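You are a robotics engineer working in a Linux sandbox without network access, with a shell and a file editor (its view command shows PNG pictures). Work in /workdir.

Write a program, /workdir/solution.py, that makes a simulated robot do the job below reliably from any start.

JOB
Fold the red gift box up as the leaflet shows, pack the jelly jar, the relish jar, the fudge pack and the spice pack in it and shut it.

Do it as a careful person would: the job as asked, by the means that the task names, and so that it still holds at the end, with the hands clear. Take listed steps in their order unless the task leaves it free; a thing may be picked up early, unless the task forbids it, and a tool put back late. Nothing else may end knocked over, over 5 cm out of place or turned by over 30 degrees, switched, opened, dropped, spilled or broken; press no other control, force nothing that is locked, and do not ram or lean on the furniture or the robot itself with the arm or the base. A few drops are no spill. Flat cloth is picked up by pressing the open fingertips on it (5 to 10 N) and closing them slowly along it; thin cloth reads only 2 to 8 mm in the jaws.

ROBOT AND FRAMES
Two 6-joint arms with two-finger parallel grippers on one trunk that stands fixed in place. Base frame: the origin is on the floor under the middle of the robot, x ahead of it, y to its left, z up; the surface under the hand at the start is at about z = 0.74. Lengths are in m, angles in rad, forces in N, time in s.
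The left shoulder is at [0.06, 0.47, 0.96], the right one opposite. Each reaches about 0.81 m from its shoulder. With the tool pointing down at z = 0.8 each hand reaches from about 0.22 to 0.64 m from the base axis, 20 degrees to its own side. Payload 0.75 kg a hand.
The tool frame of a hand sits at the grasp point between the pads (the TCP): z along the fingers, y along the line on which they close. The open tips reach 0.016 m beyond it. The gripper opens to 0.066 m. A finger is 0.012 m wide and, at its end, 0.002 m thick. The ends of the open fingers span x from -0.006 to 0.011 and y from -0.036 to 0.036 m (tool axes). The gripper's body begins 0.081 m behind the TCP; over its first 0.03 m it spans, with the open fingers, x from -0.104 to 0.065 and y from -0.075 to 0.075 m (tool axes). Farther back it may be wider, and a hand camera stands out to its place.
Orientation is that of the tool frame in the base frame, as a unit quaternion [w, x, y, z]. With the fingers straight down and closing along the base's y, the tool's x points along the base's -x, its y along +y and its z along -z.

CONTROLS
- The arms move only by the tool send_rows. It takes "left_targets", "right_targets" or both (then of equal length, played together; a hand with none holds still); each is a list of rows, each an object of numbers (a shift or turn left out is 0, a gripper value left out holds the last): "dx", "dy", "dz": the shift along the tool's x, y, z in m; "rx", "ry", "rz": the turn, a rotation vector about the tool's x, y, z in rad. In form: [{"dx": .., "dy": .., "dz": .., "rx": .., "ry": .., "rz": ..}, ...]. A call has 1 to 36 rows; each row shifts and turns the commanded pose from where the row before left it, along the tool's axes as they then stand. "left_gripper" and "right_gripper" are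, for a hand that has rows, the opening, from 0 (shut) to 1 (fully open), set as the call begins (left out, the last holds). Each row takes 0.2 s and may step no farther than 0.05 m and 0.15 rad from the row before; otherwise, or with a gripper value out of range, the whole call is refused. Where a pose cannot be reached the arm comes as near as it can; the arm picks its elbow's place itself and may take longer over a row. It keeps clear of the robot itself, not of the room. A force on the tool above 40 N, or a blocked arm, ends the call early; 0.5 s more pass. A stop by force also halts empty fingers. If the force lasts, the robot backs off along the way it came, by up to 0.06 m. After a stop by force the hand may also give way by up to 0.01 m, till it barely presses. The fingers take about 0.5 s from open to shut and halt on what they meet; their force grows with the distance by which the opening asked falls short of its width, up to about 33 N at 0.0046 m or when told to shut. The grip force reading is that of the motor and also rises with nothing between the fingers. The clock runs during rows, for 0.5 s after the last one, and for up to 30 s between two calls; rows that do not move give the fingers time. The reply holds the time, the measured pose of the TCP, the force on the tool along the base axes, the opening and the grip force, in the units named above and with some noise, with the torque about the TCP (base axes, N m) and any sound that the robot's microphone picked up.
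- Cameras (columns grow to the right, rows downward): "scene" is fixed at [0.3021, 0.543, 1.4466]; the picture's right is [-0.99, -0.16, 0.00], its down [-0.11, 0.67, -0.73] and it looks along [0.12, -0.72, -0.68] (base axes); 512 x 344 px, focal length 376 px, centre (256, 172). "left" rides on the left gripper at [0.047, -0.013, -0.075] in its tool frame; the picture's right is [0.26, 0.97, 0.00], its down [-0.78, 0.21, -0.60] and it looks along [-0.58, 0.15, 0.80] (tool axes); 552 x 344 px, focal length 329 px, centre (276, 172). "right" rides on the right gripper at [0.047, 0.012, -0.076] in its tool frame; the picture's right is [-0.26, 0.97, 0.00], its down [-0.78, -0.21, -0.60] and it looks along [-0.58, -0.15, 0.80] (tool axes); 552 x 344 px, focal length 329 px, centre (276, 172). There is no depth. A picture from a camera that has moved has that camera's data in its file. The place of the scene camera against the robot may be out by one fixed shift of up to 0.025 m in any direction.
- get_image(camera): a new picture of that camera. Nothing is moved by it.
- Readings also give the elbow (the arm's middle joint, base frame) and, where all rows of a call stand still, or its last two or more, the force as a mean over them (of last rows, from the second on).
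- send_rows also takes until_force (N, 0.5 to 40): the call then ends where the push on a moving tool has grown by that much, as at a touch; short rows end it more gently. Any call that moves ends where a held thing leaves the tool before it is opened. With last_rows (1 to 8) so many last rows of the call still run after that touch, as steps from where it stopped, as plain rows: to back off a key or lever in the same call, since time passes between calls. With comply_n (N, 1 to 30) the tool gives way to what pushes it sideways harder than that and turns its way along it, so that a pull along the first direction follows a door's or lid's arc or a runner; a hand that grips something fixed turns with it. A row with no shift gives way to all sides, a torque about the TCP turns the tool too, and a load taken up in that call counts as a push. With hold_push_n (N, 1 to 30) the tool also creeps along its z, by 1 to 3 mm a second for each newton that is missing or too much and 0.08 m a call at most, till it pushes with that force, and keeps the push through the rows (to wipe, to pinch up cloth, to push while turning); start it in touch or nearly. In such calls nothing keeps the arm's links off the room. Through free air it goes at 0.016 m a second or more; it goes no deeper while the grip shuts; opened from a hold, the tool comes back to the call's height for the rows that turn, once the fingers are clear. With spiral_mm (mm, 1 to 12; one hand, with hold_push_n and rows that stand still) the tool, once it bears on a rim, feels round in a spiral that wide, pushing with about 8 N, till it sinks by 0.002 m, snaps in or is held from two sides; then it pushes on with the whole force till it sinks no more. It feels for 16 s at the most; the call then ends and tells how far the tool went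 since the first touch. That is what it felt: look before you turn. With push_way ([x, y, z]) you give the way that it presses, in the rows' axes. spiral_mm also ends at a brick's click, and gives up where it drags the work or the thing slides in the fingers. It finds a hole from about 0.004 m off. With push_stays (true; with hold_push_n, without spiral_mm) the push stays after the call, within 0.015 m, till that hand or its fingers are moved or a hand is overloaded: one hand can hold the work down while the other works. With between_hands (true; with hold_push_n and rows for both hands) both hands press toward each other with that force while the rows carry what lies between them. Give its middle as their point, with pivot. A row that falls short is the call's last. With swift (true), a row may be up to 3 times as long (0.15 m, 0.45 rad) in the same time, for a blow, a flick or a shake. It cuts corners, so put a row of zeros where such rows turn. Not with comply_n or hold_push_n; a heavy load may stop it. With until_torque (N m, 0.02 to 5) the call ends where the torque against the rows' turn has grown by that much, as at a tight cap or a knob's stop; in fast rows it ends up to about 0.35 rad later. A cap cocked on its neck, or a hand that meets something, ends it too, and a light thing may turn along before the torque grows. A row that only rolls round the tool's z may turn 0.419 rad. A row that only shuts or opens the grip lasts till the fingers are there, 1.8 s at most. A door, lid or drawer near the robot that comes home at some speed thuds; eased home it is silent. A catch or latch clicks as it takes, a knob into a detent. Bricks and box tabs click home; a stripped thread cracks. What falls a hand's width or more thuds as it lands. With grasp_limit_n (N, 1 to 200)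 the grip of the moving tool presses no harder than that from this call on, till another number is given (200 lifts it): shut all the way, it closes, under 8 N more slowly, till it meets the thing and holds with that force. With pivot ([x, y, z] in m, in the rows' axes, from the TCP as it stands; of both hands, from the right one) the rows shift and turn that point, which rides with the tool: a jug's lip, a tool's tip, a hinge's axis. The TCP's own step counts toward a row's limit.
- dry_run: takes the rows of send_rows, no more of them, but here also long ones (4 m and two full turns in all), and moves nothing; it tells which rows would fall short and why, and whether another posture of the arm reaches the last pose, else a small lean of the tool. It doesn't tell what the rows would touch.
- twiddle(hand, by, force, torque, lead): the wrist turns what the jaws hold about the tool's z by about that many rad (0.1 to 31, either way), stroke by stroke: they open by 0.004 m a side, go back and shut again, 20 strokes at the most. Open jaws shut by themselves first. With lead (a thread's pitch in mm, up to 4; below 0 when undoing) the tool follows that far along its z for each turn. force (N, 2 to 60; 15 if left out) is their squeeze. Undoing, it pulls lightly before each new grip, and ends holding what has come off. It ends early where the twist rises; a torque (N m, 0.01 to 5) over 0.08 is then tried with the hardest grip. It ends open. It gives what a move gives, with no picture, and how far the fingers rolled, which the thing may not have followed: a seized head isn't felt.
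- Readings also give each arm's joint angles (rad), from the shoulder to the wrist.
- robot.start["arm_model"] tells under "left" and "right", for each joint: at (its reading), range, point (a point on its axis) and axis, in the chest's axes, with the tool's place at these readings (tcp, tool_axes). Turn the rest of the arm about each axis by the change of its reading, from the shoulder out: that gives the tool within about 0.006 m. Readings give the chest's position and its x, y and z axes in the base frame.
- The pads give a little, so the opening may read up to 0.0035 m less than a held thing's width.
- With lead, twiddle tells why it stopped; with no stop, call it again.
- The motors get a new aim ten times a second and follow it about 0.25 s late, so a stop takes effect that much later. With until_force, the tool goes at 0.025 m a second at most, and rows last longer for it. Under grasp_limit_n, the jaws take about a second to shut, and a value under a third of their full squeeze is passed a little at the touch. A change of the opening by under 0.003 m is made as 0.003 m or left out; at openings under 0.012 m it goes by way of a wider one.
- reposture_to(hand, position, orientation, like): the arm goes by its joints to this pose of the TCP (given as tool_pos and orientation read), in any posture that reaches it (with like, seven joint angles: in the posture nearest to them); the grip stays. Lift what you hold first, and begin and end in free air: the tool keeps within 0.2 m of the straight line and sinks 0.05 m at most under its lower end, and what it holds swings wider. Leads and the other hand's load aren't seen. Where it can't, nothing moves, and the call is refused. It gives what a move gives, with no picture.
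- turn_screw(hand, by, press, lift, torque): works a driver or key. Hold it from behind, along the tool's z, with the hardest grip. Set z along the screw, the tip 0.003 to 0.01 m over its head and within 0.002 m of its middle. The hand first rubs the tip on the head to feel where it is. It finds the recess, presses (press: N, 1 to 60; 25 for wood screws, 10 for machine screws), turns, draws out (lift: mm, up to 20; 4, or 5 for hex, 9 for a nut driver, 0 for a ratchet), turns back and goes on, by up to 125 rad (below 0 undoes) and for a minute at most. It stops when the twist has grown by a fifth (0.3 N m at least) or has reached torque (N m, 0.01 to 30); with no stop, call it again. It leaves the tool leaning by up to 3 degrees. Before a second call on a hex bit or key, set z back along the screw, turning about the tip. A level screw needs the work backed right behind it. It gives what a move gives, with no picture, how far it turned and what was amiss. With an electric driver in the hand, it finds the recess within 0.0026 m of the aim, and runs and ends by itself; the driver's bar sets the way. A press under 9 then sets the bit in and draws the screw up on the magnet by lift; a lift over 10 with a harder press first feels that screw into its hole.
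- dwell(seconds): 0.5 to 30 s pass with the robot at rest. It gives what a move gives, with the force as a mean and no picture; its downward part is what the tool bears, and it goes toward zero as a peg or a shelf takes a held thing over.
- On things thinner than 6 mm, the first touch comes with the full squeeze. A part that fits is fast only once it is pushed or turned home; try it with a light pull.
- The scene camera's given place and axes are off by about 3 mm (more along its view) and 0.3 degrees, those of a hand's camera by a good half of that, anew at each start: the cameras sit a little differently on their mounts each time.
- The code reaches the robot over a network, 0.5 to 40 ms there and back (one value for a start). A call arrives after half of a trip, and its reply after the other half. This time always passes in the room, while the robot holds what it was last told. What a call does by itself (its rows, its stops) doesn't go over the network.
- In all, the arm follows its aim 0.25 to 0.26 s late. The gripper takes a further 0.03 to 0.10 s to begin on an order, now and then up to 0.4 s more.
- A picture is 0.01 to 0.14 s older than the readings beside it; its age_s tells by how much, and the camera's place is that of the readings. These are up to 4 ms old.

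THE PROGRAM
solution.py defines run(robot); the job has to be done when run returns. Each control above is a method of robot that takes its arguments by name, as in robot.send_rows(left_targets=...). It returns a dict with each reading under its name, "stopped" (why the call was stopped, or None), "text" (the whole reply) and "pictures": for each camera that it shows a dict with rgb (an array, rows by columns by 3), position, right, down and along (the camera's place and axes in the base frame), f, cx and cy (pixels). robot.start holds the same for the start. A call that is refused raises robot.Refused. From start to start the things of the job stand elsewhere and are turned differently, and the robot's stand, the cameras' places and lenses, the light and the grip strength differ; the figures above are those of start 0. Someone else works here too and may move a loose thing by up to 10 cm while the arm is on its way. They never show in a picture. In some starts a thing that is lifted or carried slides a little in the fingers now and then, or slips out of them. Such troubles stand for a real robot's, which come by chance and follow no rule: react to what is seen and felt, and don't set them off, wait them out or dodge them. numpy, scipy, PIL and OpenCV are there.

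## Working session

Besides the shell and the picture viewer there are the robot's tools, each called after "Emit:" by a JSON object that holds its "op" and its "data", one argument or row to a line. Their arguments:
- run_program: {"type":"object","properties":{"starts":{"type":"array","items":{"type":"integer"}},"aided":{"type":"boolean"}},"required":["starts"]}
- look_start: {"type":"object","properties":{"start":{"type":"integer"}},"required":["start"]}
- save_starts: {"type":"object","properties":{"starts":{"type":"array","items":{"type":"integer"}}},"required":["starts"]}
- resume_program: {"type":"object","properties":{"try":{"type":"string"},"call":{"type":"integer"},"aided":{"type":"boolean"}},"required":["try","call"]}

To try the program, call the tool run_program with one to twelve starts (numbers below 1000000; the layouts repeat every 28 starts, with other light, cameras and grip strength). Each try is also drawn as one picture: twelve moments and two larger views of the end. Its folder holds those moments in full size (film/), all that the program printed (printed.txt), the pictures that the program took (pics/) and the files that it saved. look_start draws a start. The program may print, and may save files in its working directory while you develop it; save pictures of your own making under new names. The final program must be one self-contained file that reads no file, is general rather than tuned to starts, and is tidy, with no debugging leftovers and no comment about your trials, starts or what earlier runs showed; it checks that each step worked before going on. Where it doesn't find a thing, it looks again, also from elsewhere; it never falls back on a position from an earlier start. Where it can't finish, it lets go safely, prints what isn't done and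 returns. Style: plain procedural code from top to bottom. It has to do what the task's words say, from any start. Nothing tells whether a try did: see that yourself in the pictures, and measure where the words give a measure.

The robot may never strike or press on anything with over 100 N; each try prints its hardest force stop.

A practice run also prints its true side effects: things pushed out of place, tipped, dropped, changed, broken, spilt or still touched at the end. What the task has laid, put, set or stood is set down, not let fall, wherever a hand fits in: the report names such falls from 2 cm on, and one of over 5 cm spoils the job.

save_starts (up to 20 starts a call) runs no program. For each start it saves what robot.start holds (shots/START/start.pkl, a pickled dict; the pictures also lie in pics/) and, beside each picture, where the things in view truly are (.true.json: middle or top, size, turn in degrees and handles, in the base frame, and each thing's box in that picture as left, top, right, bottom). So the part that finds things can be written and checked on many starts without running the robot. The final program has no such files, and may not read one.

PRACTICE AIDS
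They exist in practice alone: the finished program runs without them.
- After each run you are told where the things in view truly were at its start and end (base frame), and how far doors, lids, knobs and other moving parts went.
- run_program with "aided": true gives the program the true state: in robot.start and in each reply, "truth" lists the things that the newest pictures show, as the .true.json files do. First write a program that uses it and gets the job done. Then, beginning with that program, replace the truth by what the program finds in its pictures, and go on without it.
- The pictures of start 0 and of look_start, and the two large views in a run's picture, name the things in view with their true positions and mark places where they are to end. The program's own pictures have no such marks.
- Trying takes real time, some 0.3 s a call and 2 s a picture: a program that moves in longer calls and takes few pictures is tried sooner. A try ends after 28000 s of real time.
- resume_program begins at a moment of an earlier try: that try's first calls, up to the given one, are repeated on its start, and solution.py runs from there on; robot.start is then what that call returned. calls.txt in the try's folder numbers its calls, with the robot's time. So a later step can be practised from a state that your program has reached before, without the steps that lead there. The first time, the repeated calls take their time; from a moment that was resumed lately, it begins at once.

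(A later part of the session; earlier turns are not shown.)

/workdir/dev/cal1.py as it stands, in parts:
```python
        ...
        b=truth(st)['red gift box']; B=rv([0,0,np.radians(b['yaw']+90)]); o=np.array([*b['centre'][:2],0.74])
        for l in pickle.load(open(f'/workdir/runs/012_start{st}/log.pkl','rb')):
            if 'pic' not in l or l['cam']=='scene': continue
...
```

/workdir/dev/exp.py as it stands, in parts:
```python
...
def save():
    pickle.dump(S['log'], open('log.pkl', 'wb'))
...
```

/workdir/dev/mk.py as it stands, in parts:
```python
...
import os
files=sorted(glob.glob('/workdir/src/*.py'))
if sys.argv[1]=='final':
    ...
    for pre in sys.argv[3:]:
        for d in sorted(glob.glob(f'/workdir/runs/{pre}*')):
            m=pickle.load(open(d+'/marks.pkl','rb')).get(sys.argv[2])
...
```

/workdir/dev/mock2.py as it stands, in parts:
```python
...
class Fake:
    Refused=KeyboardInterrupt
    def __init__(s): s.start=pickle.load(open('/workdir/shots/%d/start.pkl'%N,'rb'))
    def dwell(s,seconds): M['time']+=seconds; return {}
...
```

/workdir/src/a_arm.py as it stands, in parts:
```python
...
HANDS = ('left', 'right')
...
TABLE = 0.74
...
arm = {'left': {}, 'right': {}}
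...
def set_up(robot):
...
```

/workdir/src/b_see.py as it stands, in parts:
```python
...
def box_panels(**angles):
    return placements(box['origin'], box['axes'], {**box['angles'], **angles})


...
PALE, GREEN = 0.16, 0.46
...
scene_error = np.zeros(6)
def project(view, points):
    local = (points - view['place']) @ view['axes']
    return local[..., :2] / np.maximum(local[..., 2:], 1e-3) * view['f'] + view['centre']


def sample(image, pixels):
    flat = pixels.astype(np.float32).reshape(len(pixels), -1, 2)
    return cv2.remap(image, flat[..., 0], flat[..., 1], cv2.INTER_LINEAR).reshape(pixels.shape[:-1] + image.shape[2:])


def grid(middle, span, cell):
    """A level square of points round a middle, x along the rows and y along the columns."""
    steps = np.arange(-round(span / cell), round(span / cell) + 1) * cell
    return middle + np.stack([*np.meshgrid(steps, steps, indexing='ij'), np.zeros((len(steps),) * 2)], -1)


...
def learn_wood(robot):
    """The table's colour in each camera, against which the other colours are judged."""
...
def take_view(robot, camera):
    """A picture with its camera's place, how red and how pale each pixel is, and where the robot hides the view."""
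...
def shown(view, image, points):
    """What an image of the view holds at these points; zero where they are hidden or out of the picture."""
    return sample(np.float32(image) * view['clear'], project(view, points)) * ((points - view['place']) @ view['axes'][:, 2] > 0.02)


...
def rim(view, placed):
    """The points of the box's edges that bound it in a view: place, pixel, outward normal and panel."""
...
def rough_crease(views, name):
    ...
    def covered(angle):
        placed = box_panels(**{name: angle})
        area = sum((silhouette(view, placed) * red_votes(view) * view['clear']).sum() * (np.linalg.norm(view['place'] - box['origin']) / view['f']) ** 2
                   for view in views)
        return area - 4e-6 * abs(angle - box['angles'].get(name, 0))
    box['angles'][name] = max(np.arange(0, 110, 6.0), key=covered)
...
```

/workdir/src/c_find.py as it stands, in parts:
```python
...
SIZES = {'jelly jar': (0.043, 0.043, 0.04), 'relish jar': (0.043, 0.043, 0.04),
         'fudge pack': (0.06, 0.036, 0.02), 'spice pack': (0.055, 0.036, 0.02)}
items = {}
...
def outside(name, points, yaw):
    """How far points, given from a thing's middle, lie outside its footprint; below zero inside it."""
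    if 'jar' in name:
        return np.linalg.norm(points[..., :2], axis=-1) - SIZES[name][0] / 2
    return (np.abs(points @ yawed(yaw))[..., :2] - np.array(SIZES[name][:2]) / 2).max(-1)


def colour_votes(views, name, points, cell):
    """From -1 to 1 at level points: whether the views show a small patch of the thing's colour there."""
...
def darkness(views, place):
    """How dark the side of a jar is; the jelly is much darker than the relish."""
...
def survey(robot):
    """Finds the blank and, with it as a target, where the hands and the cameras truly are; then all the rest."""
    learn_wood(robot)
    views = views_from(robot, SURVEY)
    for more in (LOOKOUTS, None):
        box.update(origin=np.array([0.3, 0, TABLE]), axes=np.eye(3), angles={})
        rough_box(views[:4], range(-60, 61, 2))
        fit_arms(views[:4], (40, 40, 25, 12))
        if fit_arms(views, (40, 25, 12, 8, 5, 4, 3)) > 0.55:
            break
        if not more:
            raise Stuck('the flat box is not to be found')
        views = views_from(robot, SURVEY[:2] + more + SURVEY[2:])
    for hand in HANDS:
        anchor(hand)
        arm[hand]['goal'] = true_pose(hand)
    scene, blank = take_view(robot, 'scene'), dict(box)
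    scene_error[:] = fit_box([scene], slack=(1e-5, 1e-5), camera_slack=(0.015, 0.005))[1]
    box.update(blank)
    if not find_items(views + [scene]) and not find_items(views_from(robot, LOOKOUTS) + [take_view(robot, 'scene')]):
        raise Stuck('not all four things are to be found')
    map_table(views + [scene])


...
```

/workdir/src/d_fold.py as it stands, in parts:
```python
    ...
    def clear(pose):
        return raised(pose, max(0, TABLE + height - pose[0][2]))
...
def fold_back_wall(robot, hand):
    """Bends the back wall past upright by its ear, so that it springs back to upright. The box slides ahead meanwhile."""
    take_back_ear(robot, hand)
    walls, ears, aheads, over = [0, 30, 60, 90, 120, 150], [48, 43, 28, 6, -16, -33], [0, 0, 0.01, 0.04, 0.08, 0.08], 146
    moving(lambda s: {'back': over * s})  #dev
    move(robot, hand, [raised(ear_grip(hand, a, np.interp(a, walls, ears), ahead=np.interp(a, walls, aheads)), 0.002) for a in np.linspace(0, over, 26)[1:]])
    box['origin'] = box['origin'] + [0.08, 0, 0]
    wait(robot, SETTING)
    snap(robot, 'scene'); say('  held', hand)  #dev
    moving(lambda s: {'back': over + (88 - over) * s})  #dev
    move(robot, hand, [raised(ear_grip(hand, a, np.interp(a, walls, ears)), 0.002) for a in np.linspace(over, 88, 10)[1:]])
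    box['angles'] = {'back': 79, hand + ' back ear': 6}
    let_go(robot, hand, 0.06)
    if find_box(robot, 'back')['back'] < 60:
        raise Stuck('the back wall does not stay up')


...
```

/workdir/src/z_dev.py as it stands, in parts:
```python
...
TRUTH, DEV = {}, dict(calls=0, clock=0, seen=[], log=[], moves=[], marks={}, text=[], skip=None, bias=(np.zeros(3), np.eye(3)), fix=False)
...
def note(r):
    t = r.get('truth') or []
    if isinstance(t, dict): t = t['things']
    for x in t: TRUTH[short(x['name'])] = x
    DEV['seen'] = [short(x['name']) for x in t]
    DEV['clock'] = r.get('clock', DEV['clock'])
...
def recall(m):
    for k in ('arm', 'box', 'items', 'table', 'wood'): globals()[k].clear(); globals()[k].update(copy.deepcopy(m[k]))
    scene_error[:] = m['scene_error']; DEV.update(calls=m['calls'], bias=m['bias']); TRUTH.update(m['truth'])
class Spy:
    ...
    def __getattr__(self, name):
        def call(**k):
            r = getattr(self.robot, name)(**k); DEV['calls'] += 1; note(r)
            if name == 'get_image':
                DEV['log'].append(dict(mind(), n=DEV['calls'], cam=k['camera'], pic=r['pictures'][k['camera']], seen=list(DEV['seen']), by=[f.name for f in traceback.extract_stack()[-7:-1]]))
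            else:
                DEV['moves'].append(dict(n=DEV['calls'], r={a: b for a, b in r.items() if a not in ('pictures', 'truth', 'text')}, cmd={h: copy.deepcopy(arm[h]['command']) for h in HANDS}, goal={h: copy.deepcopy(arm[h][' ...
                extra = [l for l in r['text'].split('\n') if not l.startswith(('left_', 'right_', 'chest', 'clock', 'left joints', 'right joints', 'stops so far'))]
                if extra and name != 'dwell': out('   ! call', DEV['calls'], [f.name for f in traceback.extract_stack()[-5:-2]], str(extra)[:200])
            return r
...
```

Emit:
{"op": "run_program", "data": {
  "starts": [0,3,8,10,16],
  "aided": true
}}

```text
start 0: the program ran to its end; ended at 21 s after 22 calls; force stops 0; side effects: none; picture: runs/041_start0/film.png
truly, at the start (base frame, m): red gift box middle [0.337, -0.051, 0.741], turned -105.0 degrees; jelly jar middle [0.534, 0.168, 0.76], turned 33.0 degrees; red gift box inside top [0.341, -0.052, 0.743], turned -105.0 degrees; relish jar middle [0.53, -0.334, 0.76], turned 94.0 degrees; fudge pack middle [0.661, 0.149, 0.75], turned -149.0 degrees; spice pack middle [0.619, -0.318, 0.75], turned 56.0 degrees; red gift box left outer wall middle [0.37, 0.076, 0.741], turned to 0.0 degrees (shut 90.0, open 0.0); red gift box left wall top middle [0.379, 0.11, 0.741], turned to 0.0 degrees (shut 90.0, open 0.0); red gift box left front ear middle [0.276, 0.093, 0.741], turned to -0.0 degrees (shut 90.0, open 0.0); red gift box left inner wall middle [0.388, 0.145, 0.741], turned to 0.0 degrees (shut 90.0, open 0.0); red gift box right back ear middle [0.397, -0.195, 0.741], turned to 0.0 degrees (shut 90.0, open 0.0); red gift box right wall top middle [0.294, -0.212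, 0.741], turned to 0.0 degrees (shut 90.0, open 0.0); red gift box right outer wall middle [0.304, -0.178, 0.741], turned to 0.0 degrees (shut 90.0, open 0.0); red gift box left back ear middle [0.46, 0.045, 0.741], turned to 0.0 degrees (shut 90.0, open 0.0); red gift box right inner wall middle [0.285, -0.246, 0.741], turned to 0.0 degrees (shut 90.0, open 0.0); red gift box front wall middle [0.244, -0.026, 0.741], turned to 0.0 degrees (shut 90.0, open 0.0)
truly, at the end (base frame, m): red gift box middle [0.337, -0.051, 0.741], turned -105.0 degrees; jelly jar middle [0.534, 0.168, 0.76], turned 33.0 degrees; relish jar middle [0.53, -0.334, 0.76], turned 94.0 degrees; fudge pack middle [0.661, 0.149, 0.75], turned -149.0 degrees; spice pack middle [0.619, -0.318, 0.75], turned 56.0 degrees; red gift box right inner wall middle [0.285, -0.246, 0.741], turned to 0.0 degrees (shut 90.0, open 0.0); red gift box right back ear middle [0.397, -0.195, 0.741], turned to 0.0 degrees (shut 90.0, open 0.0); red gift box right wall top middle [0.294, -0.212, 0.741], turned to 0.0 degrees (shut 90.0, open 0.0); red gift box right outer wall middle [0.304, -0.178, 0.741], turned to 0.0 degrees (shut 90.0, open 0.0); red gift box right lid wing middle [0.495, -0.207, 0.741], turned to 0.0 degrees (shut 90.0, open 0.0); red gift box left inner wall middle [0.388, 0.145, 0.741], turned to 0.0 degrees (shut 90.0, open 0.0); red gift box right front ear middle [0.213, -0.146, 0.741], turned to -0.0 degrees (shut 90.0, open 0.0); red gift box left outer wall middle [0.37, 0.076, 0.741], turned to 0.0 degrees (shut 90.0, open 0.0); red gift box back wall middle [0.43, -0.075, 0.741], turned to -0.0 degrees (shut 90.0, open 0.0); red gift box left front ear middle [0.276, 0.093,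 0.741], turned to -0.0 degrees (shut 90.0, open 0.0); red gift box lid middle [0.522, -0.1, 0.741], turned to -0.0 degrees (shut 90.0, open 0.0)
truly, parts that move: red gift box left outer wall turns from 90 (shut) to 0 (open) degrees: 0 at the start, 0 to 0 on the way, 0 at the end; red gift box left wall top turns from 90 (shut) to 0 (open) degrees: 0 at the start, 0 to 0 on the way, 0 at the end; red gift box left front ear turns from 90 (shut) to 0 (open) degrees: -0 at the start, -0 to -0 on the way, -0 at the end; red gift box left inner wall turns from 90 (shut) to 0 (open) degrees: 0 at the start, 0 to 0 on the way, 0 at the end; red gift box right back ear turns from 90 (shut) to 0 (open) degrees: 0 at the start, 0 to 0 on the way, 0 at the end; red gift box right wall top turns from 90 (shut) to 0 (open) degrees: 0 at the start, 0 to 0 on the way, 0 at the end; red gift box right outer wall turns from 90 (shut) to 0 (open) degrees: 0 at the start, 0 to 0 on the way, 0 at the end; red gift box left back ear turns from 90 (shut) to 0 (open) degrees: 0 at the start, 0 to 0 on the way, 0 at the end
ed(pose, 0.02))}, {hand: opening}, 0.10)
                         ~~~~~~~~~~~^^^^^^^^^^^^^^^^^^^^^^^^^^
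  File "solution.py", line 1327, in wide_of_box
    return shifted(pose, [-0.01, SIDE[hand] * max(0, 0.27 - SIDE[hand] * pose[0][1]) * (box['angles']['back'] > 45), 0])
                                                                                        ~~~~~~~~~~~~~^^^^^^^^
KeyError: 'back'

start 3: the program ran to its end; ended at 21 s after 22 calls; force stops 0; side effects: none; picture: runs/041_start3/film.png
truly, at the start (base frame, m): red gift box middle [0.305, -0.045, 0.741], turned -96.0 degrees; jelly jar middle [0.422, 0.243, 0.76], turned 3.0 degrees; red gift box inside top [0.309, -0.046, 0.743], turned -96.0 degrees; relish jar middle [0.455, -0.271, 0.76], turned 12.0 degrees; fudge pack middle [0.574, 0.194, 0.75], turned 5.0 degrees; spice pack middle [0.546, -0.253, 0.75], turned -39.0 degrees; red gift box right outer wall middle [0.291, -0.176, 0.741], turned to 0.0 degrees (shut 90.0, open 0.0); red gift box right back ear middle [0.386, -0.179, 0.741], turned to 0.0 degrees (shut 90.0, open 0.0); red gift box right wall top middle [0.287, -0.211, 0.741], turned to 0.0 degrees (shut 90.0, open 0.0); red gift box back wall middle [0.401, -0.056, 0.741], turned to -0.0 degrees (shut 90.0, open 0.0); red gift box right inner wall middle [0.283, -0.246, 0.741], turned to 0.0 degrees (shut 90.0, open 0.0); red gift box left wall top middle [0.323, 0.121, 0.741], turned to 0.0 degrees (shut 90.0, open 0.0); red gift box left inner wall middle [0.327, 0.156, 0.741], turned to 0.0 degrees (shut 90.0, open 0.0); red gift box left outer wall middle [0.319, 0.085, 0.741], turned to 0.0 degrees (shut 90.0, open 0.0); red gift box right front ear middle [0.197, -0.158, 0.741], turned to -0.0 degrees (shut 90.0, open 0.0); red gift box front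 wall middle [0.209, -0.035, 0.741], turned to 0.0 degrees (shut 90.0, open 0.0)
truly, at the end (base frame, m): red gift box middle [0.305, -0.045, 0.741], turned -96.0 degrees; jelly jar middle [0.422, 0.243, 0.76], turned 3.0 degrees; relish jar middle [0.455, -0.271, 0.76], turned 12.0 degrees; fudge pack middle [0.574, 0.194, 0.75], turned 5.0 degrees; spice pack middle [0.546, -0.253, 0.75], turned -39.0 degrees; red gift box right inner wall middle [0.283, -0.246, 0.741], turned to 0.0 degrees (shut 90.0, open 0.0); red gift box right wall top middle [0.287, -0.211, 0.741], turned to 0.0 degrees (shut 90.0, open 0.0); red gift box right back ear middle [0.386, -0.179, 0.741], turned to 0.0 degrees (shut 90.0, open 0.0); red gift box left inner wall middle [0.327, 0.156, 0.741], turned to 0.0 degrees (shut 90.0, open 0.0); red gift box right outer wall middle [0.291, -0.176, 0.741], turned to 0.0 degrees (shut 90.0, open 0.0); red gift box right lid wing middle [0.484, -0.177, 0.741], turned to 0.0 degrees (shut 90.0, open 0.0); red gift box left wall top middle [0.323, 0.121, 0.741], turned to 0.0 degrees (shut 90.0, open 0.0); red gift box left outer wall middle [0.319, 0.085, 0.741], turned to 0.0 degrees (shut 90.0, open 0.0); red gift box right front ear middle [0.197, -0.158, 0.741], turned to -0.0 degrees (shut 90.0, open 0.0); red gift box left back ear middle [0.413, 0.067, 0.741], turned to 0.0 degrees (shut 90.0, open 0.0); red gift box back wall middle [0.401, -0.056, 0.741], turned to -0.0 degrees (shut 90.0, open 0.0)
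truly, parts that move: red gift box right outer wall turns from 90 (shut) to 0 (open) degrees: 0 at the start, 0 to 0 on the way, 0 at the end; red gift box right back ear turns from 90 (shut) to 0 (open) degrees: 0 at the start, 0 to 0 on the way, 0 at the end; red gift box right wall top turns from 90 (shut) to 0 (open) degrees: 0 at the start, 0 to 0 on the way, 0 at the end; red gift box back wall turns from 90 (shut) to 0 (open) degrees: -0 at the start, -0 to -0 on the way, -0 at the end; red gift box right inner wall turns from 90 (shut) to 0 (open) degrees: 0 at the start, 0 to 0 on the way, 0 at the end; red gift box left wall top turns from 90 (shut) to 0 (open) degrees: 0 at the start, 0 to 0 on the way, 0 at the end; red gift box left inner wall turns from 90 (shut) to 0 (open) degrees: 0 at the start, 0 to 0 on the way, 0 at the end; red gift box left outer wall turns from 90 (shut) to 0 (open) degrees: 0 at the start, 0 to 0 on the way, 0 at the end
ed(pose, 0.02))}, {hand: opening}, 0.10)
                         ~~~~~~~~~~~^^^^^^^^^^^^^^^^^^^^^^^^^^
  File "solution.py", line 1327, in wide_of_box
    return shifted(pose, [-0.01, SIDE[hand] * max(0, 0.27 - SIDE[hand] * pose[0][1]) * (box['angles']['back'] > 45), 0])
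                                                                                        ~~~~~~~~~~~~~^^^^^^^^
KeyError: 'back'

start 8: the program ran to its end; ended at 22 s after 22 calls; force stops 0; side effects: none; picture: runs/041_start8/film.png
truly, at the start (base frame, m): red gift box middle [0.313, 0.049, 0.741], turned -93.0 degrees; jelly jar middle [0.411, 0.368, 0.76], turned -17.0 degrees; red gift box inside top [0.317, 0.048, 0.743], turned -93.0 degrees; relish jar middle [0.425, -0.154, 0.76], turned 55.0 degrees; fudge pack middle [0.491, 0.259, 0.75], turned -37.0 degrees; spice pack middle [0.544, -0.162, 0.75], turned 83.0 degrees; red gift box left inner wall middle [0.325, 0.25, 0.741], turned to 0.0 degrees (shut 90.0, open 0.0); red gift box left back ear middle [0.416, 0.166, 0.741], turned to 0.0 degrees (shut 90.0, open 0.0); red gift box left outer wall middle [0.321, 0.179, 0.741], turned to 0.0 degrees (shut 90.0, open 0.0); red gift box left lid wing middle [0.512, 0.148, 0.741], turned to 0.0 degrees (shut 90.0, open 0.0); red gift box left front ear middle [0.226, 0.178, 0.741], turned to -0.0 degrees (shut 90.0, open 0.0); red gift box right outer wall middle [0.305, -0.082, 0.741], turned to 0.0 degrees (shut 90.0, open 0.0); red gift box right wall top middle [0.303, -0.118, 0.741], turned to 0.0 degrees (shut 90.0, open 0.0); red gift box right front ear middle [0.211, -0.069, 0.741], turned to -0.0 degrees (shut 90.0, open 0.0); red gift box right inner wall middle [0.301, -0.153, 0.741], turned to 0.0 degrees (shut 90.0, open 0.0); red gift box back wall middle [0.41, 0.043, 0.741], turned to -0.0 degrees (shut 90.0, open 0.0)
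truly, at the end (base frame, m): red gift box middle [0.313, 0.049, 0.741], turned -93.0 degrees; jelly jar middle [0.411, 0.368, 0.76], turned -17.0 degrees; fudge pack middle [0.491, 0.259, 0.75], turned -37.0 degrees; spice pack middle [0.544, -0.162, 0.75], turned 83.0 degrees; red gift box left inner wall middle [0.325, 0.25, 0.741], turned to 0.0 degrees (shut 90.0, open 0.0); red gift box left wall top middle [0.323, 0.215, 0.741], turned to 0.0 degrees (shut 90.0, open 0.0); red gift box left outer wall middle [0.321, 0.179, 0.741], turned to 0.0 degrees (shut 90.0, open 0.0); red gift box left back ear middle [0.416, 0.166, 0.741], turned to 0.0 degrees (shut 90.0, open 0.0); red gift box right inner wall middle [0.301, -0.153, 0.741], turned to 0.0 degrees (shut 90.0, open 0.0); red gift box right wall top middle [0.303, -0.118, 0.741], turned to 0.0 degrees (shut 90.0, open 0.0); red gift box left front ear middle [0.226, 0.178, 0.741], turned to -0.0 degrees (shut 90.0, open 0.0); red gift box left lid wing middle [0.512, 0.148, 0.741], turned to 0.0 degrees (shut 90.0, open 0.0); red gift box right outer wall middle [0.305, -0.082, 0.741], turned to 0.0 degrees (shut 90.0, open 0.0); red gift box right lid wing middle [0.499, -0.074, 0.741], turned to 0.0 degrees (shut 90.0, open 0.0); red gift box back wall middle [0.41, 0.043, 0.741], turned to -0.0 degrees (shut 90.0, open 0.0); red gift box front wall middle [0.217, 0.054, 0.741], turned to 0.0 degrees (shut 90.0, open 0.0)
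truly, parts that move: red gift box left inner wall turns from 90 (shut) to 0 (open) degrees: 0 at the start, 0 to 0 on the way, 0 at the end; red gift box left back ear turns from 90 (shut) to 0 (open) degrees: 0 at the start, 0 to 0 on the way, 0 at the end; red gift box left outer wall turns from 90 (shut) to 0 (open) degrees: 0 at the start, 0 to 0 on the way, 0 at the end; red gift box left lid wing turns from 90 (shut) to 0 (open) degrees: 0 at the start, 0 to 0 on the way, 0 at the end; red gift box left front ear turns from 90 (shut) to 0 (open) degrees: -0 at the start, -0 to -0 on the way, -0 at the end; red gift box right outer wall turns from 90 (shut) to 0 (open) degrees: 0 at the start, 0 to 0 on the way, 0 at the end; red gift box right wall top turns from 90 (shut) to 0 (open) degrees: 0 at the start, 0 to 0 on the way, 0 at the end; red gift box right front ear turns from 90 (shut) to 0 (open) degrees: -0 at the start, -0 to -0 on the way, -0 at the end
ed(pose, 0.02))}, {hand: opening}, 0.10)
                         ~~~~~~~~~~~^^^^^^^^^^^^^^^^^^^^^^^^^^
  File "solution.py", line 1327, in wide_of_box
    return shifted(pose, [-0.01, SIDE[hand] * max(0, 0.27 - SIDE[hand] * pose[0][1]) * (box['angles']['back'] > 45), 0])
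                                                                                        ~~~~~~~~~~~~~^^^^^^^^
KeyError: 'back'

start 10: the program ran to its end; ended at 21 s after 22 calls; force stops 0; side effects: none; picture: runs/041_start10/film.png
truly, at the start (base frame, m): red gift box middle [0.3, 0.078, 0.741], turned -114.0 degrees; jelly jar middle [0.439, 0.339, 0.76], turned 57.0 degrees; red gift box inside top [0.303, 0.077, 0.743], turned -114.0 degrees; relish jar middle [0.636, -0.104, 0.76], turned -114.0 degrees; fudge pack middle [0.498, 0.232, 0.75], turned -2.0 degrees; spice pack middle [0.384, -0.214, 0.75], turned -153.0 degrees; red gift box left inner wall middle [0.383, 0.263, 0.741], turned to 0.0 degrees (shut 90.0, open 0.0); red gift box left wall top middle [0.368, 0.231, 0.741], turned to 0.0 degrees (shut 90.0, open 0.0); red gift box left outer wall middle [0.353, 0.198, 0.741], turned to 0.0 degrees (shut 90.0, open 0.0); red gift box left back ear middle [0.437, 0.152, 0.741], turned to 0.0 degrees (shut 90.0, open 0.0); red gift box left front ear middle [0.264, 0.23, 0.741], turned to -0.0 degrees (shut 90.0, open 0.0); red gift box right wall top middle [0.231, -0.074, 0.741], turned to 0.0 degrees (shut 90.0, open 0.0); red gift box right outer wall middle [0.246, -0.041, 0.741], turned to 0.0 degrees (shut 90.0, open 0.0); red gift box right back ear middle [0.336, -0.073, 0.741], turned to 0.0 degrees (shut 90.0, open 0.0); red gift box right inner wall middle [0.217, -0.106, 0.741], turned to 0.0 degrees (shut 90.0, open 0.0); red gift box left lid wing middle [0.521, 0.101, 0.741], turned to 0.0 degrees (shut 90.0, open 0.0)
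truly, at the end (base frame, m): red gift box middle [0.3, 0.078, 0.741], turned -114.0 degrees; jelly jar middle [0.439, 0.339, 0.76], turned 57.0 degrees; red gift box inside top [0.303, 0.077, 0.743], turned -114.0 degrees; relish jar middle [0.636, -0.104, 0.76], turned -114.0 degrees; fudge pack middle [0.498, 0.232, 0.75], turned -2.0 degrees; red gift box left inner wall middle [0.383, 0.263, 0.741], turned to 0.0 degrees (shut 90.0, open 0.0); red gift box left wall top middle [0.368, 0.231, 0.741], turned to 0.0 degrees (shut 90.0, open 0.0); red gift box left outer wall middle [0.353, 0.198, 0.741], turned to 0.0 degrees (shut 90.0, open 0.0); red gift box left front ear middle [0.264, 0.23, 0.741], turned to -0.0 degrees (shut 90.0, open 0.0); red gift box left back ear middle [0.437, 0.152, 0.741], turned to 0.0 degrees (shut 90.0, open 0.0); red gift box right lid wing middle [0.43, -0.102, 0.741], turned to 0.0 degrees (shut 90.0, open 0.0); red gift box right back ear middle [0.336, -0.073, 0.741], turned to 0.0 degrees (shut 90.0, open 0.0); red gift box front wall middle [0.212, 0.118, 0.741], turned to 0.0 degrees (shut 90.0, open 0.0); red gift box right inner wall middle [0.217, -0.106, 0.741], turned to 0.0 degrees (shut 90.0, open 0.0); red gift box left lid wing middle [0.521, 0.101, 0.741], turned to 0.0 degrees (shut 90.0, open 0.0); red gift box back wall middle [0.388, 0.039, 0.741], turned to -0.0 degrees (shut 90.0, open 0.0)
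truly, parts that move: red gift box left inner wall turns from 90 (shut) to 0 (open) degrees: 0 at the start, 0 to 0 on the way, 0 at the end; red gift box left wall top turns from 90 (shut) to 0 (open) degrees: 0 at the start, 0 to 0 on the way, 0 at the end; red gift box left outer wall turns from 90 (shut) to 0 (open) degrees: 0 at the start, 0 to 0 on the way, 0 at the end; red gift box left back ear turns from 90 (shut) to 0 (open) degrees: 0 at the start, 0 to 0 on the way, 0 at the end; red gift box left front ear turns from 90 (shut) to 0 (open) degrees: -0 at the start, -0 to -0 on the way, -0 at the end; red gift box right wall top turns from 90 (shut) to 0 (open) degrees: 0 at the start, 0 to 0 on the way, 0 at the end; red gift box right outer wall turns from 90 (shut) to 0 (open) degrees: 0 at the start, 0 to 0 on the way, 0 at the end; red gift box right back ear turns from 90 (shut) to 0 (open) degrees: 0 at the start, 0 to 0 on the way, 0 at the end
ed(pose, 0.02))}, {hand: opening}, 0.10)
                         ~~~~~~~~~~~^^^^^^^^^^^^^^^^^^^^^^^^^^
  File "solution.py", line 1327, in wide_of_box
    return shifted(pose, [-0.01, SIDE[hand] * max(0, 0.27 - SIDE[hand] * pose[0][1]) * (box['angles']['back'] > 45), 0])
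                                                                                        ~~~~~~~~~~~~~^^^^^^^^
KeyError: 'back'

start 16: the program ran to its end; ended at 21 s after 22 calls; force stops 0; side effects: none; picture: runs/041_start16/film.png
truly, at the start (base frame, m): red gift box middle [0.316, -0.018, 0.741], turned -81.0 degrees; jelly jar middle [0.481, 0.254, 0.76], turned -15.0 degrees; red gift box inside top [0.319, -0.018, 0.743], turned -81.0 degrees; relish jar middle [0.468, -0.225, 0.76], turned 135.0 degrees; fudge pack middle [0.57, 0.22, 0.75], turned 140.0 degrees; spice pack middle [0.565, -0.192, 0.75], turned 5.0 degrees; red gift box right outer wall middle [0.336, -0.148, 0.741], turned to 0.0 degrees (shut 90.0, open 0.0); red gift box right wall top middle [0.342, -0.183, 0.741], turned to 0.0 degrees (shut 90.0, open 0.0); red gift box right back ear middle [0.429, -0.125, 0.741], turned to 0.0 degrees (shut 90.0, open 0.0); red gift box right front ear middle [0.241, -0.156, 0.741], turned to -0.0 degrees (shut 90.0, open 0.0); red gift box right inner wall middle [0.348, -0.218, 0.741], turned to 0.0 degrees (shut 90.0, open 0.0); red gift box left wall top middle [0.289, 0.146, 0.741], turned to 0.0 degrees (shut 90.0, open 0.0); red gift box left outer wall middle [0.295, 0.111, 0.741], turned to 0.0 degrees (shut 90.0, open 0.0); red gift box left inner wall middle [0.283, 0.181, 0.741], turned to 0.0 degrees (shut 90.0, open 0.0); red gift box left back ear middle [0.39, 0.119, 0.741], turned to 0.0 degrees (shut 90.0, open 0.0); red gift box back wall middle [0.411, -0.003, 0.741], turned to -0.0 degrees (shut 90.0, open 0.0)
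truly, at the end (base frame, m): red gift box middle [0.316, -0.018, 0.741], turned -81.0 degrees; jelly jar middle [0.481, 0.254, 0.76], turned -15.0 degrees; red gift box inside top [0.319, -0.018, 0.743], turned -81.0 degrees; relish jar middle [0.468, -0.225, 0.76], turned 135.0 degrees; fudge pack middle [0.57, 0.22, 0.75], turned 140.0 degrees; spice pack middle [0.565, -0.192, 0.75], turned 5.0 degrees; red gift box left inner wall middle [0.283, 0.181, 0.741], turned to 0.0 degrees (shut 90.0, open 0.0); red gift box right outer wall middle [0.336, -0.148, 0.741], turned to 0.0 degrees (shut 90.0, open 0.0); red gift box left wall top middle [0.289, 0.146, 0.741], turned to 0.0 degrees (shut 90.0, open 0.0); red gift box left back ear middle [0.39, 0.119, 0.741], turned to 0.0 degrees (shut 90.0, open 0.0); red gift box right back ear middle [0.429, -0.125, 0.741], turned to 0.0 degrees (shut 90.0, open 0.0); red gift box right front ear middle [0.241, -0.156, 0.741], turned to -0.0 degrees (shut 90.0, open 0.0); red gift box left outer wall middle [0.295, 0.111, 0.741], turned to 0.0 degrees (shut 90.0, open 0.0); red gift box left lid wing middle [0.488, 0.122, 0.741], turned to 0.0 degrees (shut 90.0, open 0.0); red gift box right lid wing middle [0.523, -0.098, 0.741], turned to 0.0 degrees (shut 90.0, open 0.0); red gift box left front ear middle [0.202, 0.088, 0.741], turned to -0.0 degrees (shut 90.0, open 0.0)
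truly, parts that move: red gift box right outer wall turns from 90 (shut) to 0 (open) degrees: 0 at the start, 0 to 0 on the way, 0 at the end; red gift box right wall top turns from 90 (shut) to 0 (open) degrees: 0 at the start, 0 to 0 on the way, 0 at the end; red gift box right back ear turns from 90 (shut) to 0 (open) degrees: 0 at the start, 0 to 0 on the way, 0 at the end; red gift box right front ear turns from 90 (shut) to 0 (open) degrees: -0 at the start, -0 to -0 on the way, -0 at the end; red gift box right inner wall turns from 90 (shut) to 0 (open) degrees: 0 at the start, 0 to 0 on the way, 0 at the end; red gift box left wall top turns from 90 (shut) to 0 (open) degrees: 0 at the start, 0 to 0 on the way, 0 at the end; red gift box left outer wall turns from 90 (shut) to 0 (open) degrees: 0 at the start, 0 to 0 on the way, 0 at the end; red gift box left inner wall turns from 90 (shut) to 0 (open) degrees: 0 at the start, 0 to 0 on the way, 0 at the end
ed(pose, 0.02))}, {hand: opening}, 0.10)
                         ~~~~~~~~~~~^^^^^^^^^^^^^^^^^^^^^^^^^^
  File "solution.py", line 1327, in wide_of_box
    return shifted(pose, [-0.01, SIDE[hand] * max(0, 0.27 - SIDE[hand] * pose[0][1]) * (box['angles']['back'] > 45), 0])
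                                                                                        ~~~~~~~~~~~~~^^^^^^^^
KeyError: 'back'
```

```bash
cd /workdir; sed -i "s/axes=np.eye(3), angles={})/axes=np.eye(3), angles=dict.fromkeys(CREASES, 0))/" src/c_find.py
sed -i "s/    box\['angles'\] = {'back': 79, hand + ' back ear': 6}/    box['angles'].update({'back': 79, hand + ' back ear': 6})/" src/d_fold.py
sed -i "s/box\['angles'\]\.get(name, 0)/box['angles'][name]/" src/b_see.py; grep -n "\.get(" src/[a-f]*.py
for d in runs/041*; do echo $d; head -4 $d/dev.txt; done
```

```text
src/a_arm.py:144:    sounds.extend(['click'] * reply.get('text', '').count('click'))
src/a_arm.py:226:        push, held = np.array((pushes or {}).get(hand, (0, 0, 0)), float), arm[hand]['push']
src/b_see.py:64:            fold = turn(axis * np.radians(angles.get(name, 0.0)))
runs/041_start0
bias [-3.5 -1.5  0. ] 0.49 cpu 3.7 items [ 0.5 -1.5  0. ] [1.5 2.5 0. ] [ 14.5   8.5 -73. ] [-0.5  4.5 -2. ]
table [0.235 0.445] [0.333 0.36 ] leaflet [0.64 0.13 0.74] scene [-4.4 -7.9 11.2 -1.3  0.5  1.6]
    [ 0.  6. -3. 14.  9. -0.] [-1.1 -0.1  0.4  0.3 -0.4  0.1]
    [ 16.   5.   2. -46.   1.  12.] [-1.7 -0.4  0.3  2.3 -1.8  0.1]
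runs/041_start10
bias [3.3 1.3 0. ] 0.11 cpu 4.0 items [-1.3  1.7  0. ] [8.7 3.7 0. ] [-0.3  0.7  2. ] [ 2.7 -0.3  0. ]
table [0.342 0.455] [0.235 0.27 ] leaflet [0.68 0.35 0.74] scene [10.2  7.8  8.4  0.9 -1.4  0.8]
    [  1.   4.  -2. -15.  -6.  15.] [-0.   0.4  0.1 -0.5 -0.  -0.2]
    [  2.  -2.  -4.   2. -19.  43.] [ 0.2 -0.  -0.7  0.9 -0.6  0.3]
runs/041_start16
bias [ 2.1 -1.5  0. ] -0.32 cpu 3.7 items [ 2.9 -3.5  0. ] [-248.1  -73.5    0. ] [ 0.9 -2.5  4. ] [-0.1  1.5  1. ]
table [0.249 0.45 ] [0.3  0.33] leaflet [ 0.68 -0.26  0.74] scene [-4.6  0.4  7.9 -0.3  0.2 -1.4]
    [ 41.   6.  -6. -79. -35.  46.] [ 0.4  0.2  0.1  0.4  0.5 -0.4]
    [  3.   7.  -9. -16.  13. -25.] [ 1.2 -0.1  1.  -0.2  1.3  0. ]
runs/041_start3
bias [-1.5 -1.9  0. ] -0.16 cpu 3.8 items [  32.5 -511.1    0. ] [-33.5 512.9   0. ] [-2.5 -3.1 -5. ] [-1.5  2.9  0. ]
table [0.24  0.455] [0.27 0.3 ] leaflet [0.66  0.065 0.74 ] scene [ 3.2 -1.9 15.3  0.1 -0.1  0.3]
    [-7.  1. -3. 28. 12. 74.] [ 0.1  0.6 -0.3 -0.8 -0.6 -0.6]
    [-2. -1. -1. 10.  8. 13.] [ 1.1  0.8 -0.1 -0.8  0.2 -0.1]
runs/041_start8
bias [-3.7  0.5  0. ] 0.24 cpu 4.0 items [  15.7 -518.5    0. ] [-16.3 522.5   0. ] [-1.3  1.5  1. ] [-0.3  5.5  7. ]
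table [0.369 0.465] [0.235 0.265] leaflet [0.595 0.26  0.74 ] scene [-4.8  7.7  2.3  0.6  0.2  2.4]
    [ -9.   6.  -8.  -4.  55. -16.] [-0.7 -1.6  0.4  0.9  0.1  0.6]
    [ 23.  -0.   0. -21. -22.  38.] [ 0.1  0.4  0.4 -0.7  0.8  0.1]
```

```bash
cd /workdir; cat > dev/rep.py <<'EOF'
"""Replays logged pictures through the vision code."""
import sys,glob,pickle,copy,time,numpy as np,cv2
from PIL import Image
exec(''.join(open(f).read() for f in sorted(glob.glob('/workdir/src/*.py'))))
np.set_printoptions(precision=2,suppress=True,linewidth=200)
out=print
class Rep:
    def __init__(s,run):
        s.d=sorted(glob.glob('/workdir/runs/'+run))[-1]; s.n=int(s.d.split('start')[-1]); s.L=pickle.load(open(s.d+'/log.pkl','rb'))
        s.start=pickle.load(open(s.d+'/start.pkl','rb')); s.i=0; TRUTH.clear()
    def get_image(s,camera=None):
        l=s.L[s.i]; s.i+=1; assert camera==l['cam'],(camera,l['cam'])
        for h in HANDS:
            arm[h]['reading']=copy.deepcopy(l['arm'][h]['reading'])
        TRUTH.update(l['truth']); DEV['seen']=l['seen']
        return {'pictures':{camera:dict(l['pic'],rgb=cv2.imdecode(l['pic']['rgb'],1))}}
    def view(s,i): s.i=i; return take_view(s,s.L[i]['cam'])
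    def index(s,call): return [l['n'] for l in s.L].index(call)
    def at(s,call,count=1):
        """the mind before the count pictures that end with this call, and those views"""
        i=s.index(call); recall(s.L[i-count+1]); return [s.view(k) for k in range(i-count+1,i+1)]
    def survey(s):
        global travel,anchor,map_table
        travel=lambda *a,**k:True; anchor=lambda h:None; m=map_table
        def keep(v): s.views=v; m(v)
        map_table=keep; set_up(s); scene_error[:]=0; s.i=0; note(s.start)
        try: survey(s)
        finally: map_table=m
        return s.views
def overlay(view,placed=None):
    im=np.uint8(255*(np.clip(view['rgb'],0,255)/255)**.7); im[view['clear']<.5]//=2; im[view['clear']<.5,2]+=60
    pts,px,nr,pn=rim(view,placed or box_panels())
    for x,y in px: im[int(round(y)),int(round(x))]=(0,255,255)
    return cv2.copyMakeBorder(im,0,0,0,552-im.shape[1],cv2.BORDER_CONSTANT)
def sheet(ims,cols=3,f='a'):
    ims=ims+[ims[0]*0]*(-len(ims)%cols); Image.fromarray(np.vstack([np.hstack(ims[i:i+cols]) for i in range(0,len(ims),cols)])).save('/workdir/v/%s.png'%f)
EOF
cat > /tmp/v6.py <<'EOF'
exec(open('/workdir/dev/rep.py').read())
ims=[]
for n in (0,16,3):
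    r=Rep('041_start%d'%n); V=r.survey()
    P=grid(np.array([0.48,0,TABLE]),0.55,0.003)[90:-60]
    def top(v): return np.uint8(np.clip(sample(v['rgb'],project(v,P))*shown(v,np.ones_like(v['red']),P)[...,None]*1.3,0,255))
    row=[top(V[-1]),np.maximum(top(V[-2]),top(V[-3]))]
    for name,z in (('jelly jar',0.038),('fudge pack',0.012)):
        g=np.uint8(127+127*colour_votes(V,name,P+[0,0,z],0.003)); row.append(np.dstack([g]*3))
    ims+=[np.ascontiguousarray(x[::-1,::-1]) for x in row]
    y,e=DEV['edge']; print([(round(a,3),round(b,2)) for a,b in zip(y,e) if b>0.13 and 0.24<abs(a)<0.5])
sheet(ims,4)
EOF
python3 /tmp/v6.py 2>&1 | sed 's/np.float..//g' | grep -v "^   " | cut -c1-420
```

```text
bias [-3.5 -1.5  0. ] 0.49 cpu 4.1 items [ 0.5 -1.5  0. ] [1.5 2.5 0. ] [ 14.5   8.5 -73. ] [-0.5  4.5 -2. ]
table [0.23 0.45] [0.33 0.36] leaflet [0.64 0.13 0.74] scene [-4.4 -7.9 11.2 -1.3  0.5  1.6]
[((-0.495), (1.0)), ((-0.49), (1.0)), ((-0.485), (1.0)), ((-0.48), (1.0)), ((-0.475), (1.0)), ((-0.47), (1.0)), ((-0.465), (1.0)), ((-0.435), (0.39)), ((-0.43), (0.42)), ((-0.425), (0.38)), ((-0.42), (0.37)), ((-0.365), (0.21)), ((-0.36), (0.31)), ((-0.355), (0.42)), ((-0.35), (0.34)), ((-0.345), (0.32)), ((-0.34), (0.59)), ((-0.335), (0.54)), ((-0.33), (0.49)), ((-0.325), (0.4)), ((-0.32), (0.51)), ((-0.315), (0.45)
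bias [ 2.1 -1.5  0. ] -0.32 cpu 3.9 items [ 2.9 -3.5  0. ] [-248.1  -73.5    0. ] [ 0.9 -2.5  4. ] [-0.1  1.5  1. ]
table [0.25 0.45] [0.3  0.33] leaflet [ 0.68 -0.26  0.74] scene [-4.6  0.4  7.9 -0.3  0.2 -1.4]
[((-0.495), (1.0)), ((-0.49), (1.0)), ((-0.485), (1.0)), ((-0.48), (1.0)), ((-0.475), (1.0)), ((-0.47), (1.0)), ((-0.465), (1.0)), ((-0.46), (1.0)), ((-0.455), (1.0)), ((-0.45), (0.13)), ((-0.34), (0.31)), ((-0.335), (0.44)), ((-0.33), (0.44)), ((-0.325), (0.43)), ((-0.32), (0.14)), ((-0.245), (0.17)), ((0.245), (0.49)), ((0.25), (0.44)), ((0.255), (0.33)), ((0.26), (0.21)), ((0.265), (0.13)), ((0.27), (0.21)), ((0.4
bias [-1.5 -1.9  0. ] -0.16 cpu 3.6 items [  32.5 -511.1    0. ] [-33.5 512.9   0. ] [-2.5 -3.1 -5. ] [-1.5  2.9  0. ]
table [0.24 0.46] [0.27 0.3 ] leaflet [0.66 0.07 0.74] scene [ 3.2 -1.9 15.3  0.1 -0.1  0.3]
[((-0.495), (1.0)), ((-0.49), (1.0)), ((-0.485), (1.0)), ((-0.48), (1.0)), ((-0.475), (1.0)), ((-0.47), (1.0)), ((-0.465), (1.0)), ((-0.46), (1.0)), ((-0.455), (1.0)), ((-0.45), (1.0)), ((-0.39), (0.17)), ((-0.385), (0.34)), ((-0.38), (0.34)), ((-0.375), (0.33)), ((-0.37), (0.15)), ((-0.305), (0.16)), ((-0.3), (0.21)), ((-0.295), (0.16)), ((-0.29), (0.25)), ((-0.285), (0.18)), ((-0.28), (0.29)), ((-0.275), (0.28)), (
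```

View /workdir/v/a.png

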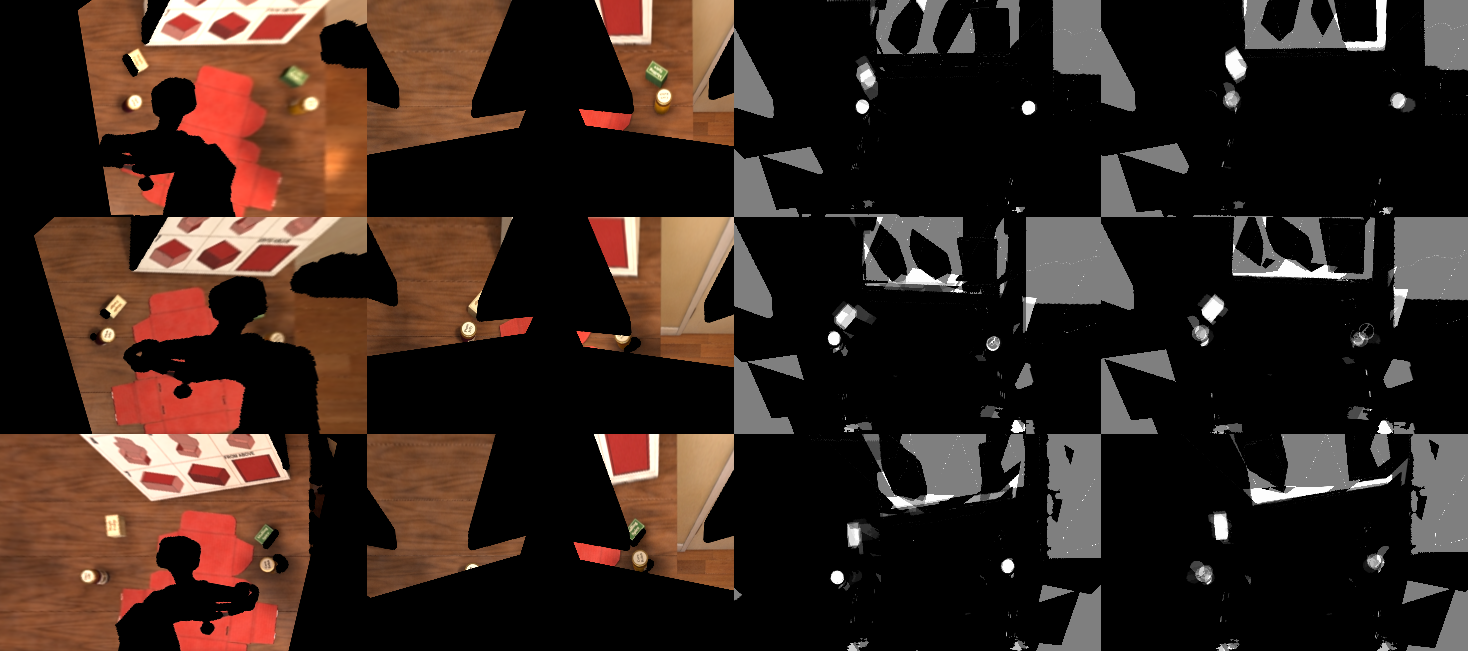

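```bash
cd /workdir; cat > /tmp/v7.py <<'EOF'
exec(open('/workdir/dev/rep.py').read())
out=lambda *a:None
ims=[]
for n,name in ((16,'relish jar'),(0,'fudge pack'),(3,'jelly jar'),(3,'relish jar'),(8,'jelly jar'),(8,'relish jar')):
    r=Rep('041_start%d'%n); V=r.survey(); c=np.array(TRUTH[name]['centre'])+DEV['bias'][0]; row=[]
    for v in V:
        p=project(v,c)
        if (c-v['place'])@v['axes'][:,2]>0.03 and -5<p[0]<v['red'].shape[1]+5 and -5<p[1]<349:
            s=np.linalg.norm(c-v['place'])/v['f']/0.001
            A=np.array([[s,0,50-s*p[0]],[0,s,50-s*p[1]]])
            a=cv2.warpAffine(np.uint8(np.clip(v['rgb'],0,255)),A,(100,100))
            b=np.dstack([255*(v['tint']>PALE),255*(v['tint']>GREEN),255*(1-v['clear'])]).astype(np.uint8)
            row.append(np.hstack([a,cv2.warpAffine(b,A,(100,100))]))
    row=row[-7:]; ims.append(np.hstack(row+[row[0]*0]*(7-len(row))))
    print(n,name,darkness(V,c*[1,1,0]+[0,0,TABLE]))
sheet(ims,1)
EOF
python3 /tmp/v7.py 2>&1
```

```text
16 relish jar -0.44865137
0 fudge pack -1.2122782
3 jelly jar -0.3592374
3 relish jar -0.3757618
8 jelly jar -0.7495815
8 relish jar -0.49020526
```

View /workdir/v/a.png

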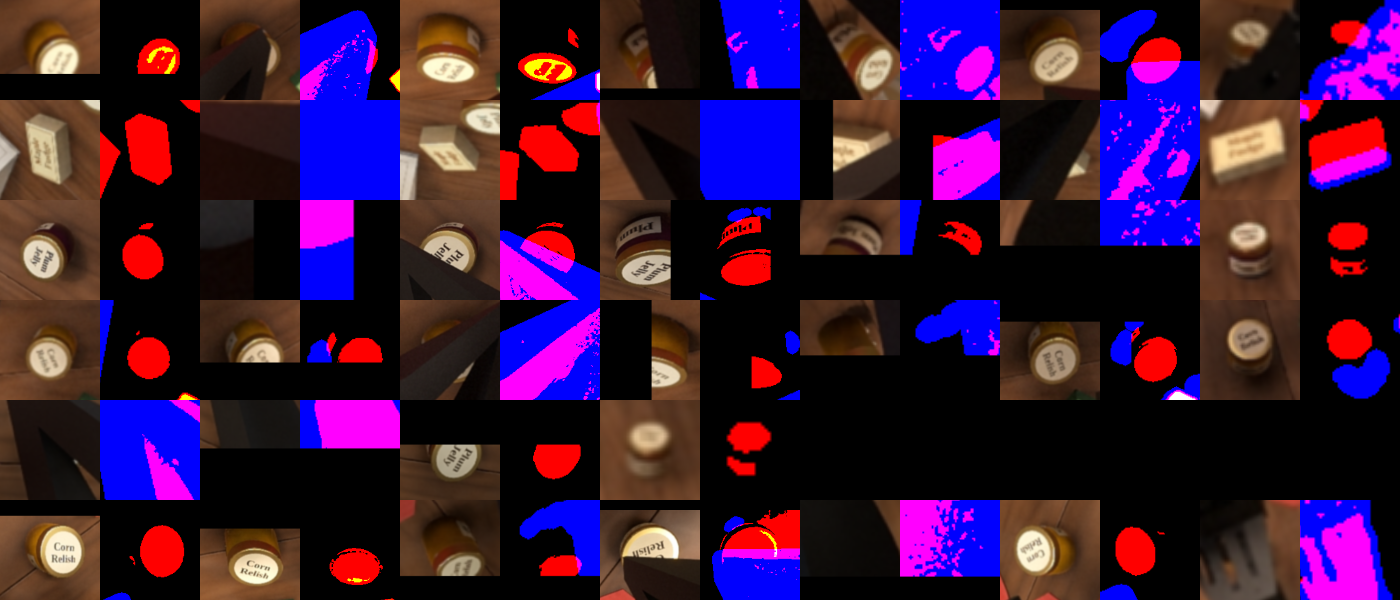

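```bash
cd /workdir; cat > /tmp/v8.py <<'EOF'
exec(open('/workdir/dev/rep.py').read())
import json
class S:
    def __init__(s,n): s.start=pickle.load(open('/workdir/shots/%d/start.pkl'%n,'rb'))
    def get_image(s,camera): return s.start
R={}
def stat(v,n):
    for name in SIZES:
        if name not in TRUTH: continue
        t=TRUTH[name]; c=np.array([*t['centre'][:2],TABLE+SIZES[name][2]])+DEV['bias'][0]
        P=grid(c,0.03,0.002); P=P[outside(name,P-c,t['yaw'])<-0.006]
        if shown(v,np.ones_like(v['red']),P).min()<0.99: continue
        px=project(v,P); ti=sample(v['tint'],px); re_=sample(v['red'],px)
        if np.median(ti)>0.1: R.setdefault(name,[]).append([*np.percentile(ti,[25,50,90]),*np.percentile(re_,[5,25,50,75])])
    P=grid(np.array([0.55,0.3,TABLE]),0.08,0.004).reshape(-1,3); P=P[shown(v,np.ones_like(v['red']),P)>0.99]
    if len(P)>200: px=project(v,P); R.setdefault('wood',[]).append([*np.percentile(sample(v['tint'],px),[25,50,75]),*np.percentile(sample(v['red'],px),[25,25,50,75])])
out=lambda *a:None
for n in (0,3,8,10,16):
    r=Rep('041_start%d'%n)
    for v in r.survey(): stat(v,n)
DEV['bias']=np.zeros(3),np.eye(3); scene_error[:]=0
for n in range(28):
    s=S(n); set_up(s); learn_wood(s); TRUTH.clear(); note({'truth':json.load(open('/workdir/shots/%d/pics/000_scene.true.json'%n))})
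    for c in ('left','right','scene'): stat(take_view(s,c),n)
for k,v in R.items():
    v=np.array(v); print(k,len(v)); print(np.percentile(v,[0,10,50,90,100],axis=0))
EOF
python3 /tmp/v8.py 2>&1
```

```text
numpy/_core/fromnumeric.py:3860: RuntimeWarning: Mean of empty slice.
  return _methods._mean(a, axis=axis, dtype=dtype,
numpy/_core/_methods.py:136: RuntimeWarning: invalid value encountered in divide
  ret = um.true_divide(
jelly jar 40
[[-0.23  0.12  0.33 -0.07 -0.04 -0.04 -0.04]
 [ 0.03  0.18  0.36 -0.05 -0.03 -0.03 -0.03]
 [ 0.32  0.35  0.38 -0.03 -0.02 -0.02 -0.01]
 [ 0.38  0.4   0.43 -0.01 -0.01 -0.    0.04]
 [ 0.41  0.42  0.45  0.    0.    0.03  0.16]]
wood 82
[[-0.05 -0.03 -0.01 -0.03 -0.03 -0.01  0.03]
 [-0.03 -0.01  0.    0.02  0.02  0.04  0.05]
 [-0.01  0.    0.02  0.05  0.05  0.06  0.06]
 [ 0.    0.02  0.18  0.07  0.07  0.08  0.08]
 [ 0.02  0.24  0.35  0.09  0.09  0.09  0.1 ]]
spice pack 52
[[-0.01  0.12  0.48 -0.31 -0.28 -0.25 -0.18]
 [ 0.23  0.48  0.58 -0.3  -0.26 -0.19 -0.13]
 [ 0.48  0.55  0.7  -0.27 -0.21 -0.15 -0.1 ]
 [ 0.55  0.62  0.75 -0.19 -0.15 -0.12 -0.06]
 [ 0.59  0.69  0.85 -0.14 -0.09  0.01  0.07]]
fudge pack 43
[[-0.01  0.16  0.32 -0.07 -0.06 -0.06 -0.05]
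 [ 0.07  0.27  0.32 -0.05 -0.05 -0.04 -0.04]
 [ 0.28  0.32  0.36 -0.04 -0.04 -0.03 -0.03]
 [ 0.34  0.37  0.39 -0.03 -0.03 -0.01  0.03]
 [ 0.36  0.4   0.45 -0.01 -0.01  0.03  0.08]]
relish jar 47
[[-0.05  0.1   0.32 -0.09 -0.06 -0.05 -0.04]
 [ 0.    0.22  0.35 -0.06 -0.04 -0.04 -0.03]
 [ 0.31  0.36  0.41 -0.04 -0.03 -0.02 -0.02]
 [ 0.41  0.43  0.45 -0.02 -0.02 -0.01  0.02]
 [ 0.43  0.47  0.5  -0.    0.01  0.02  0.08]]
```

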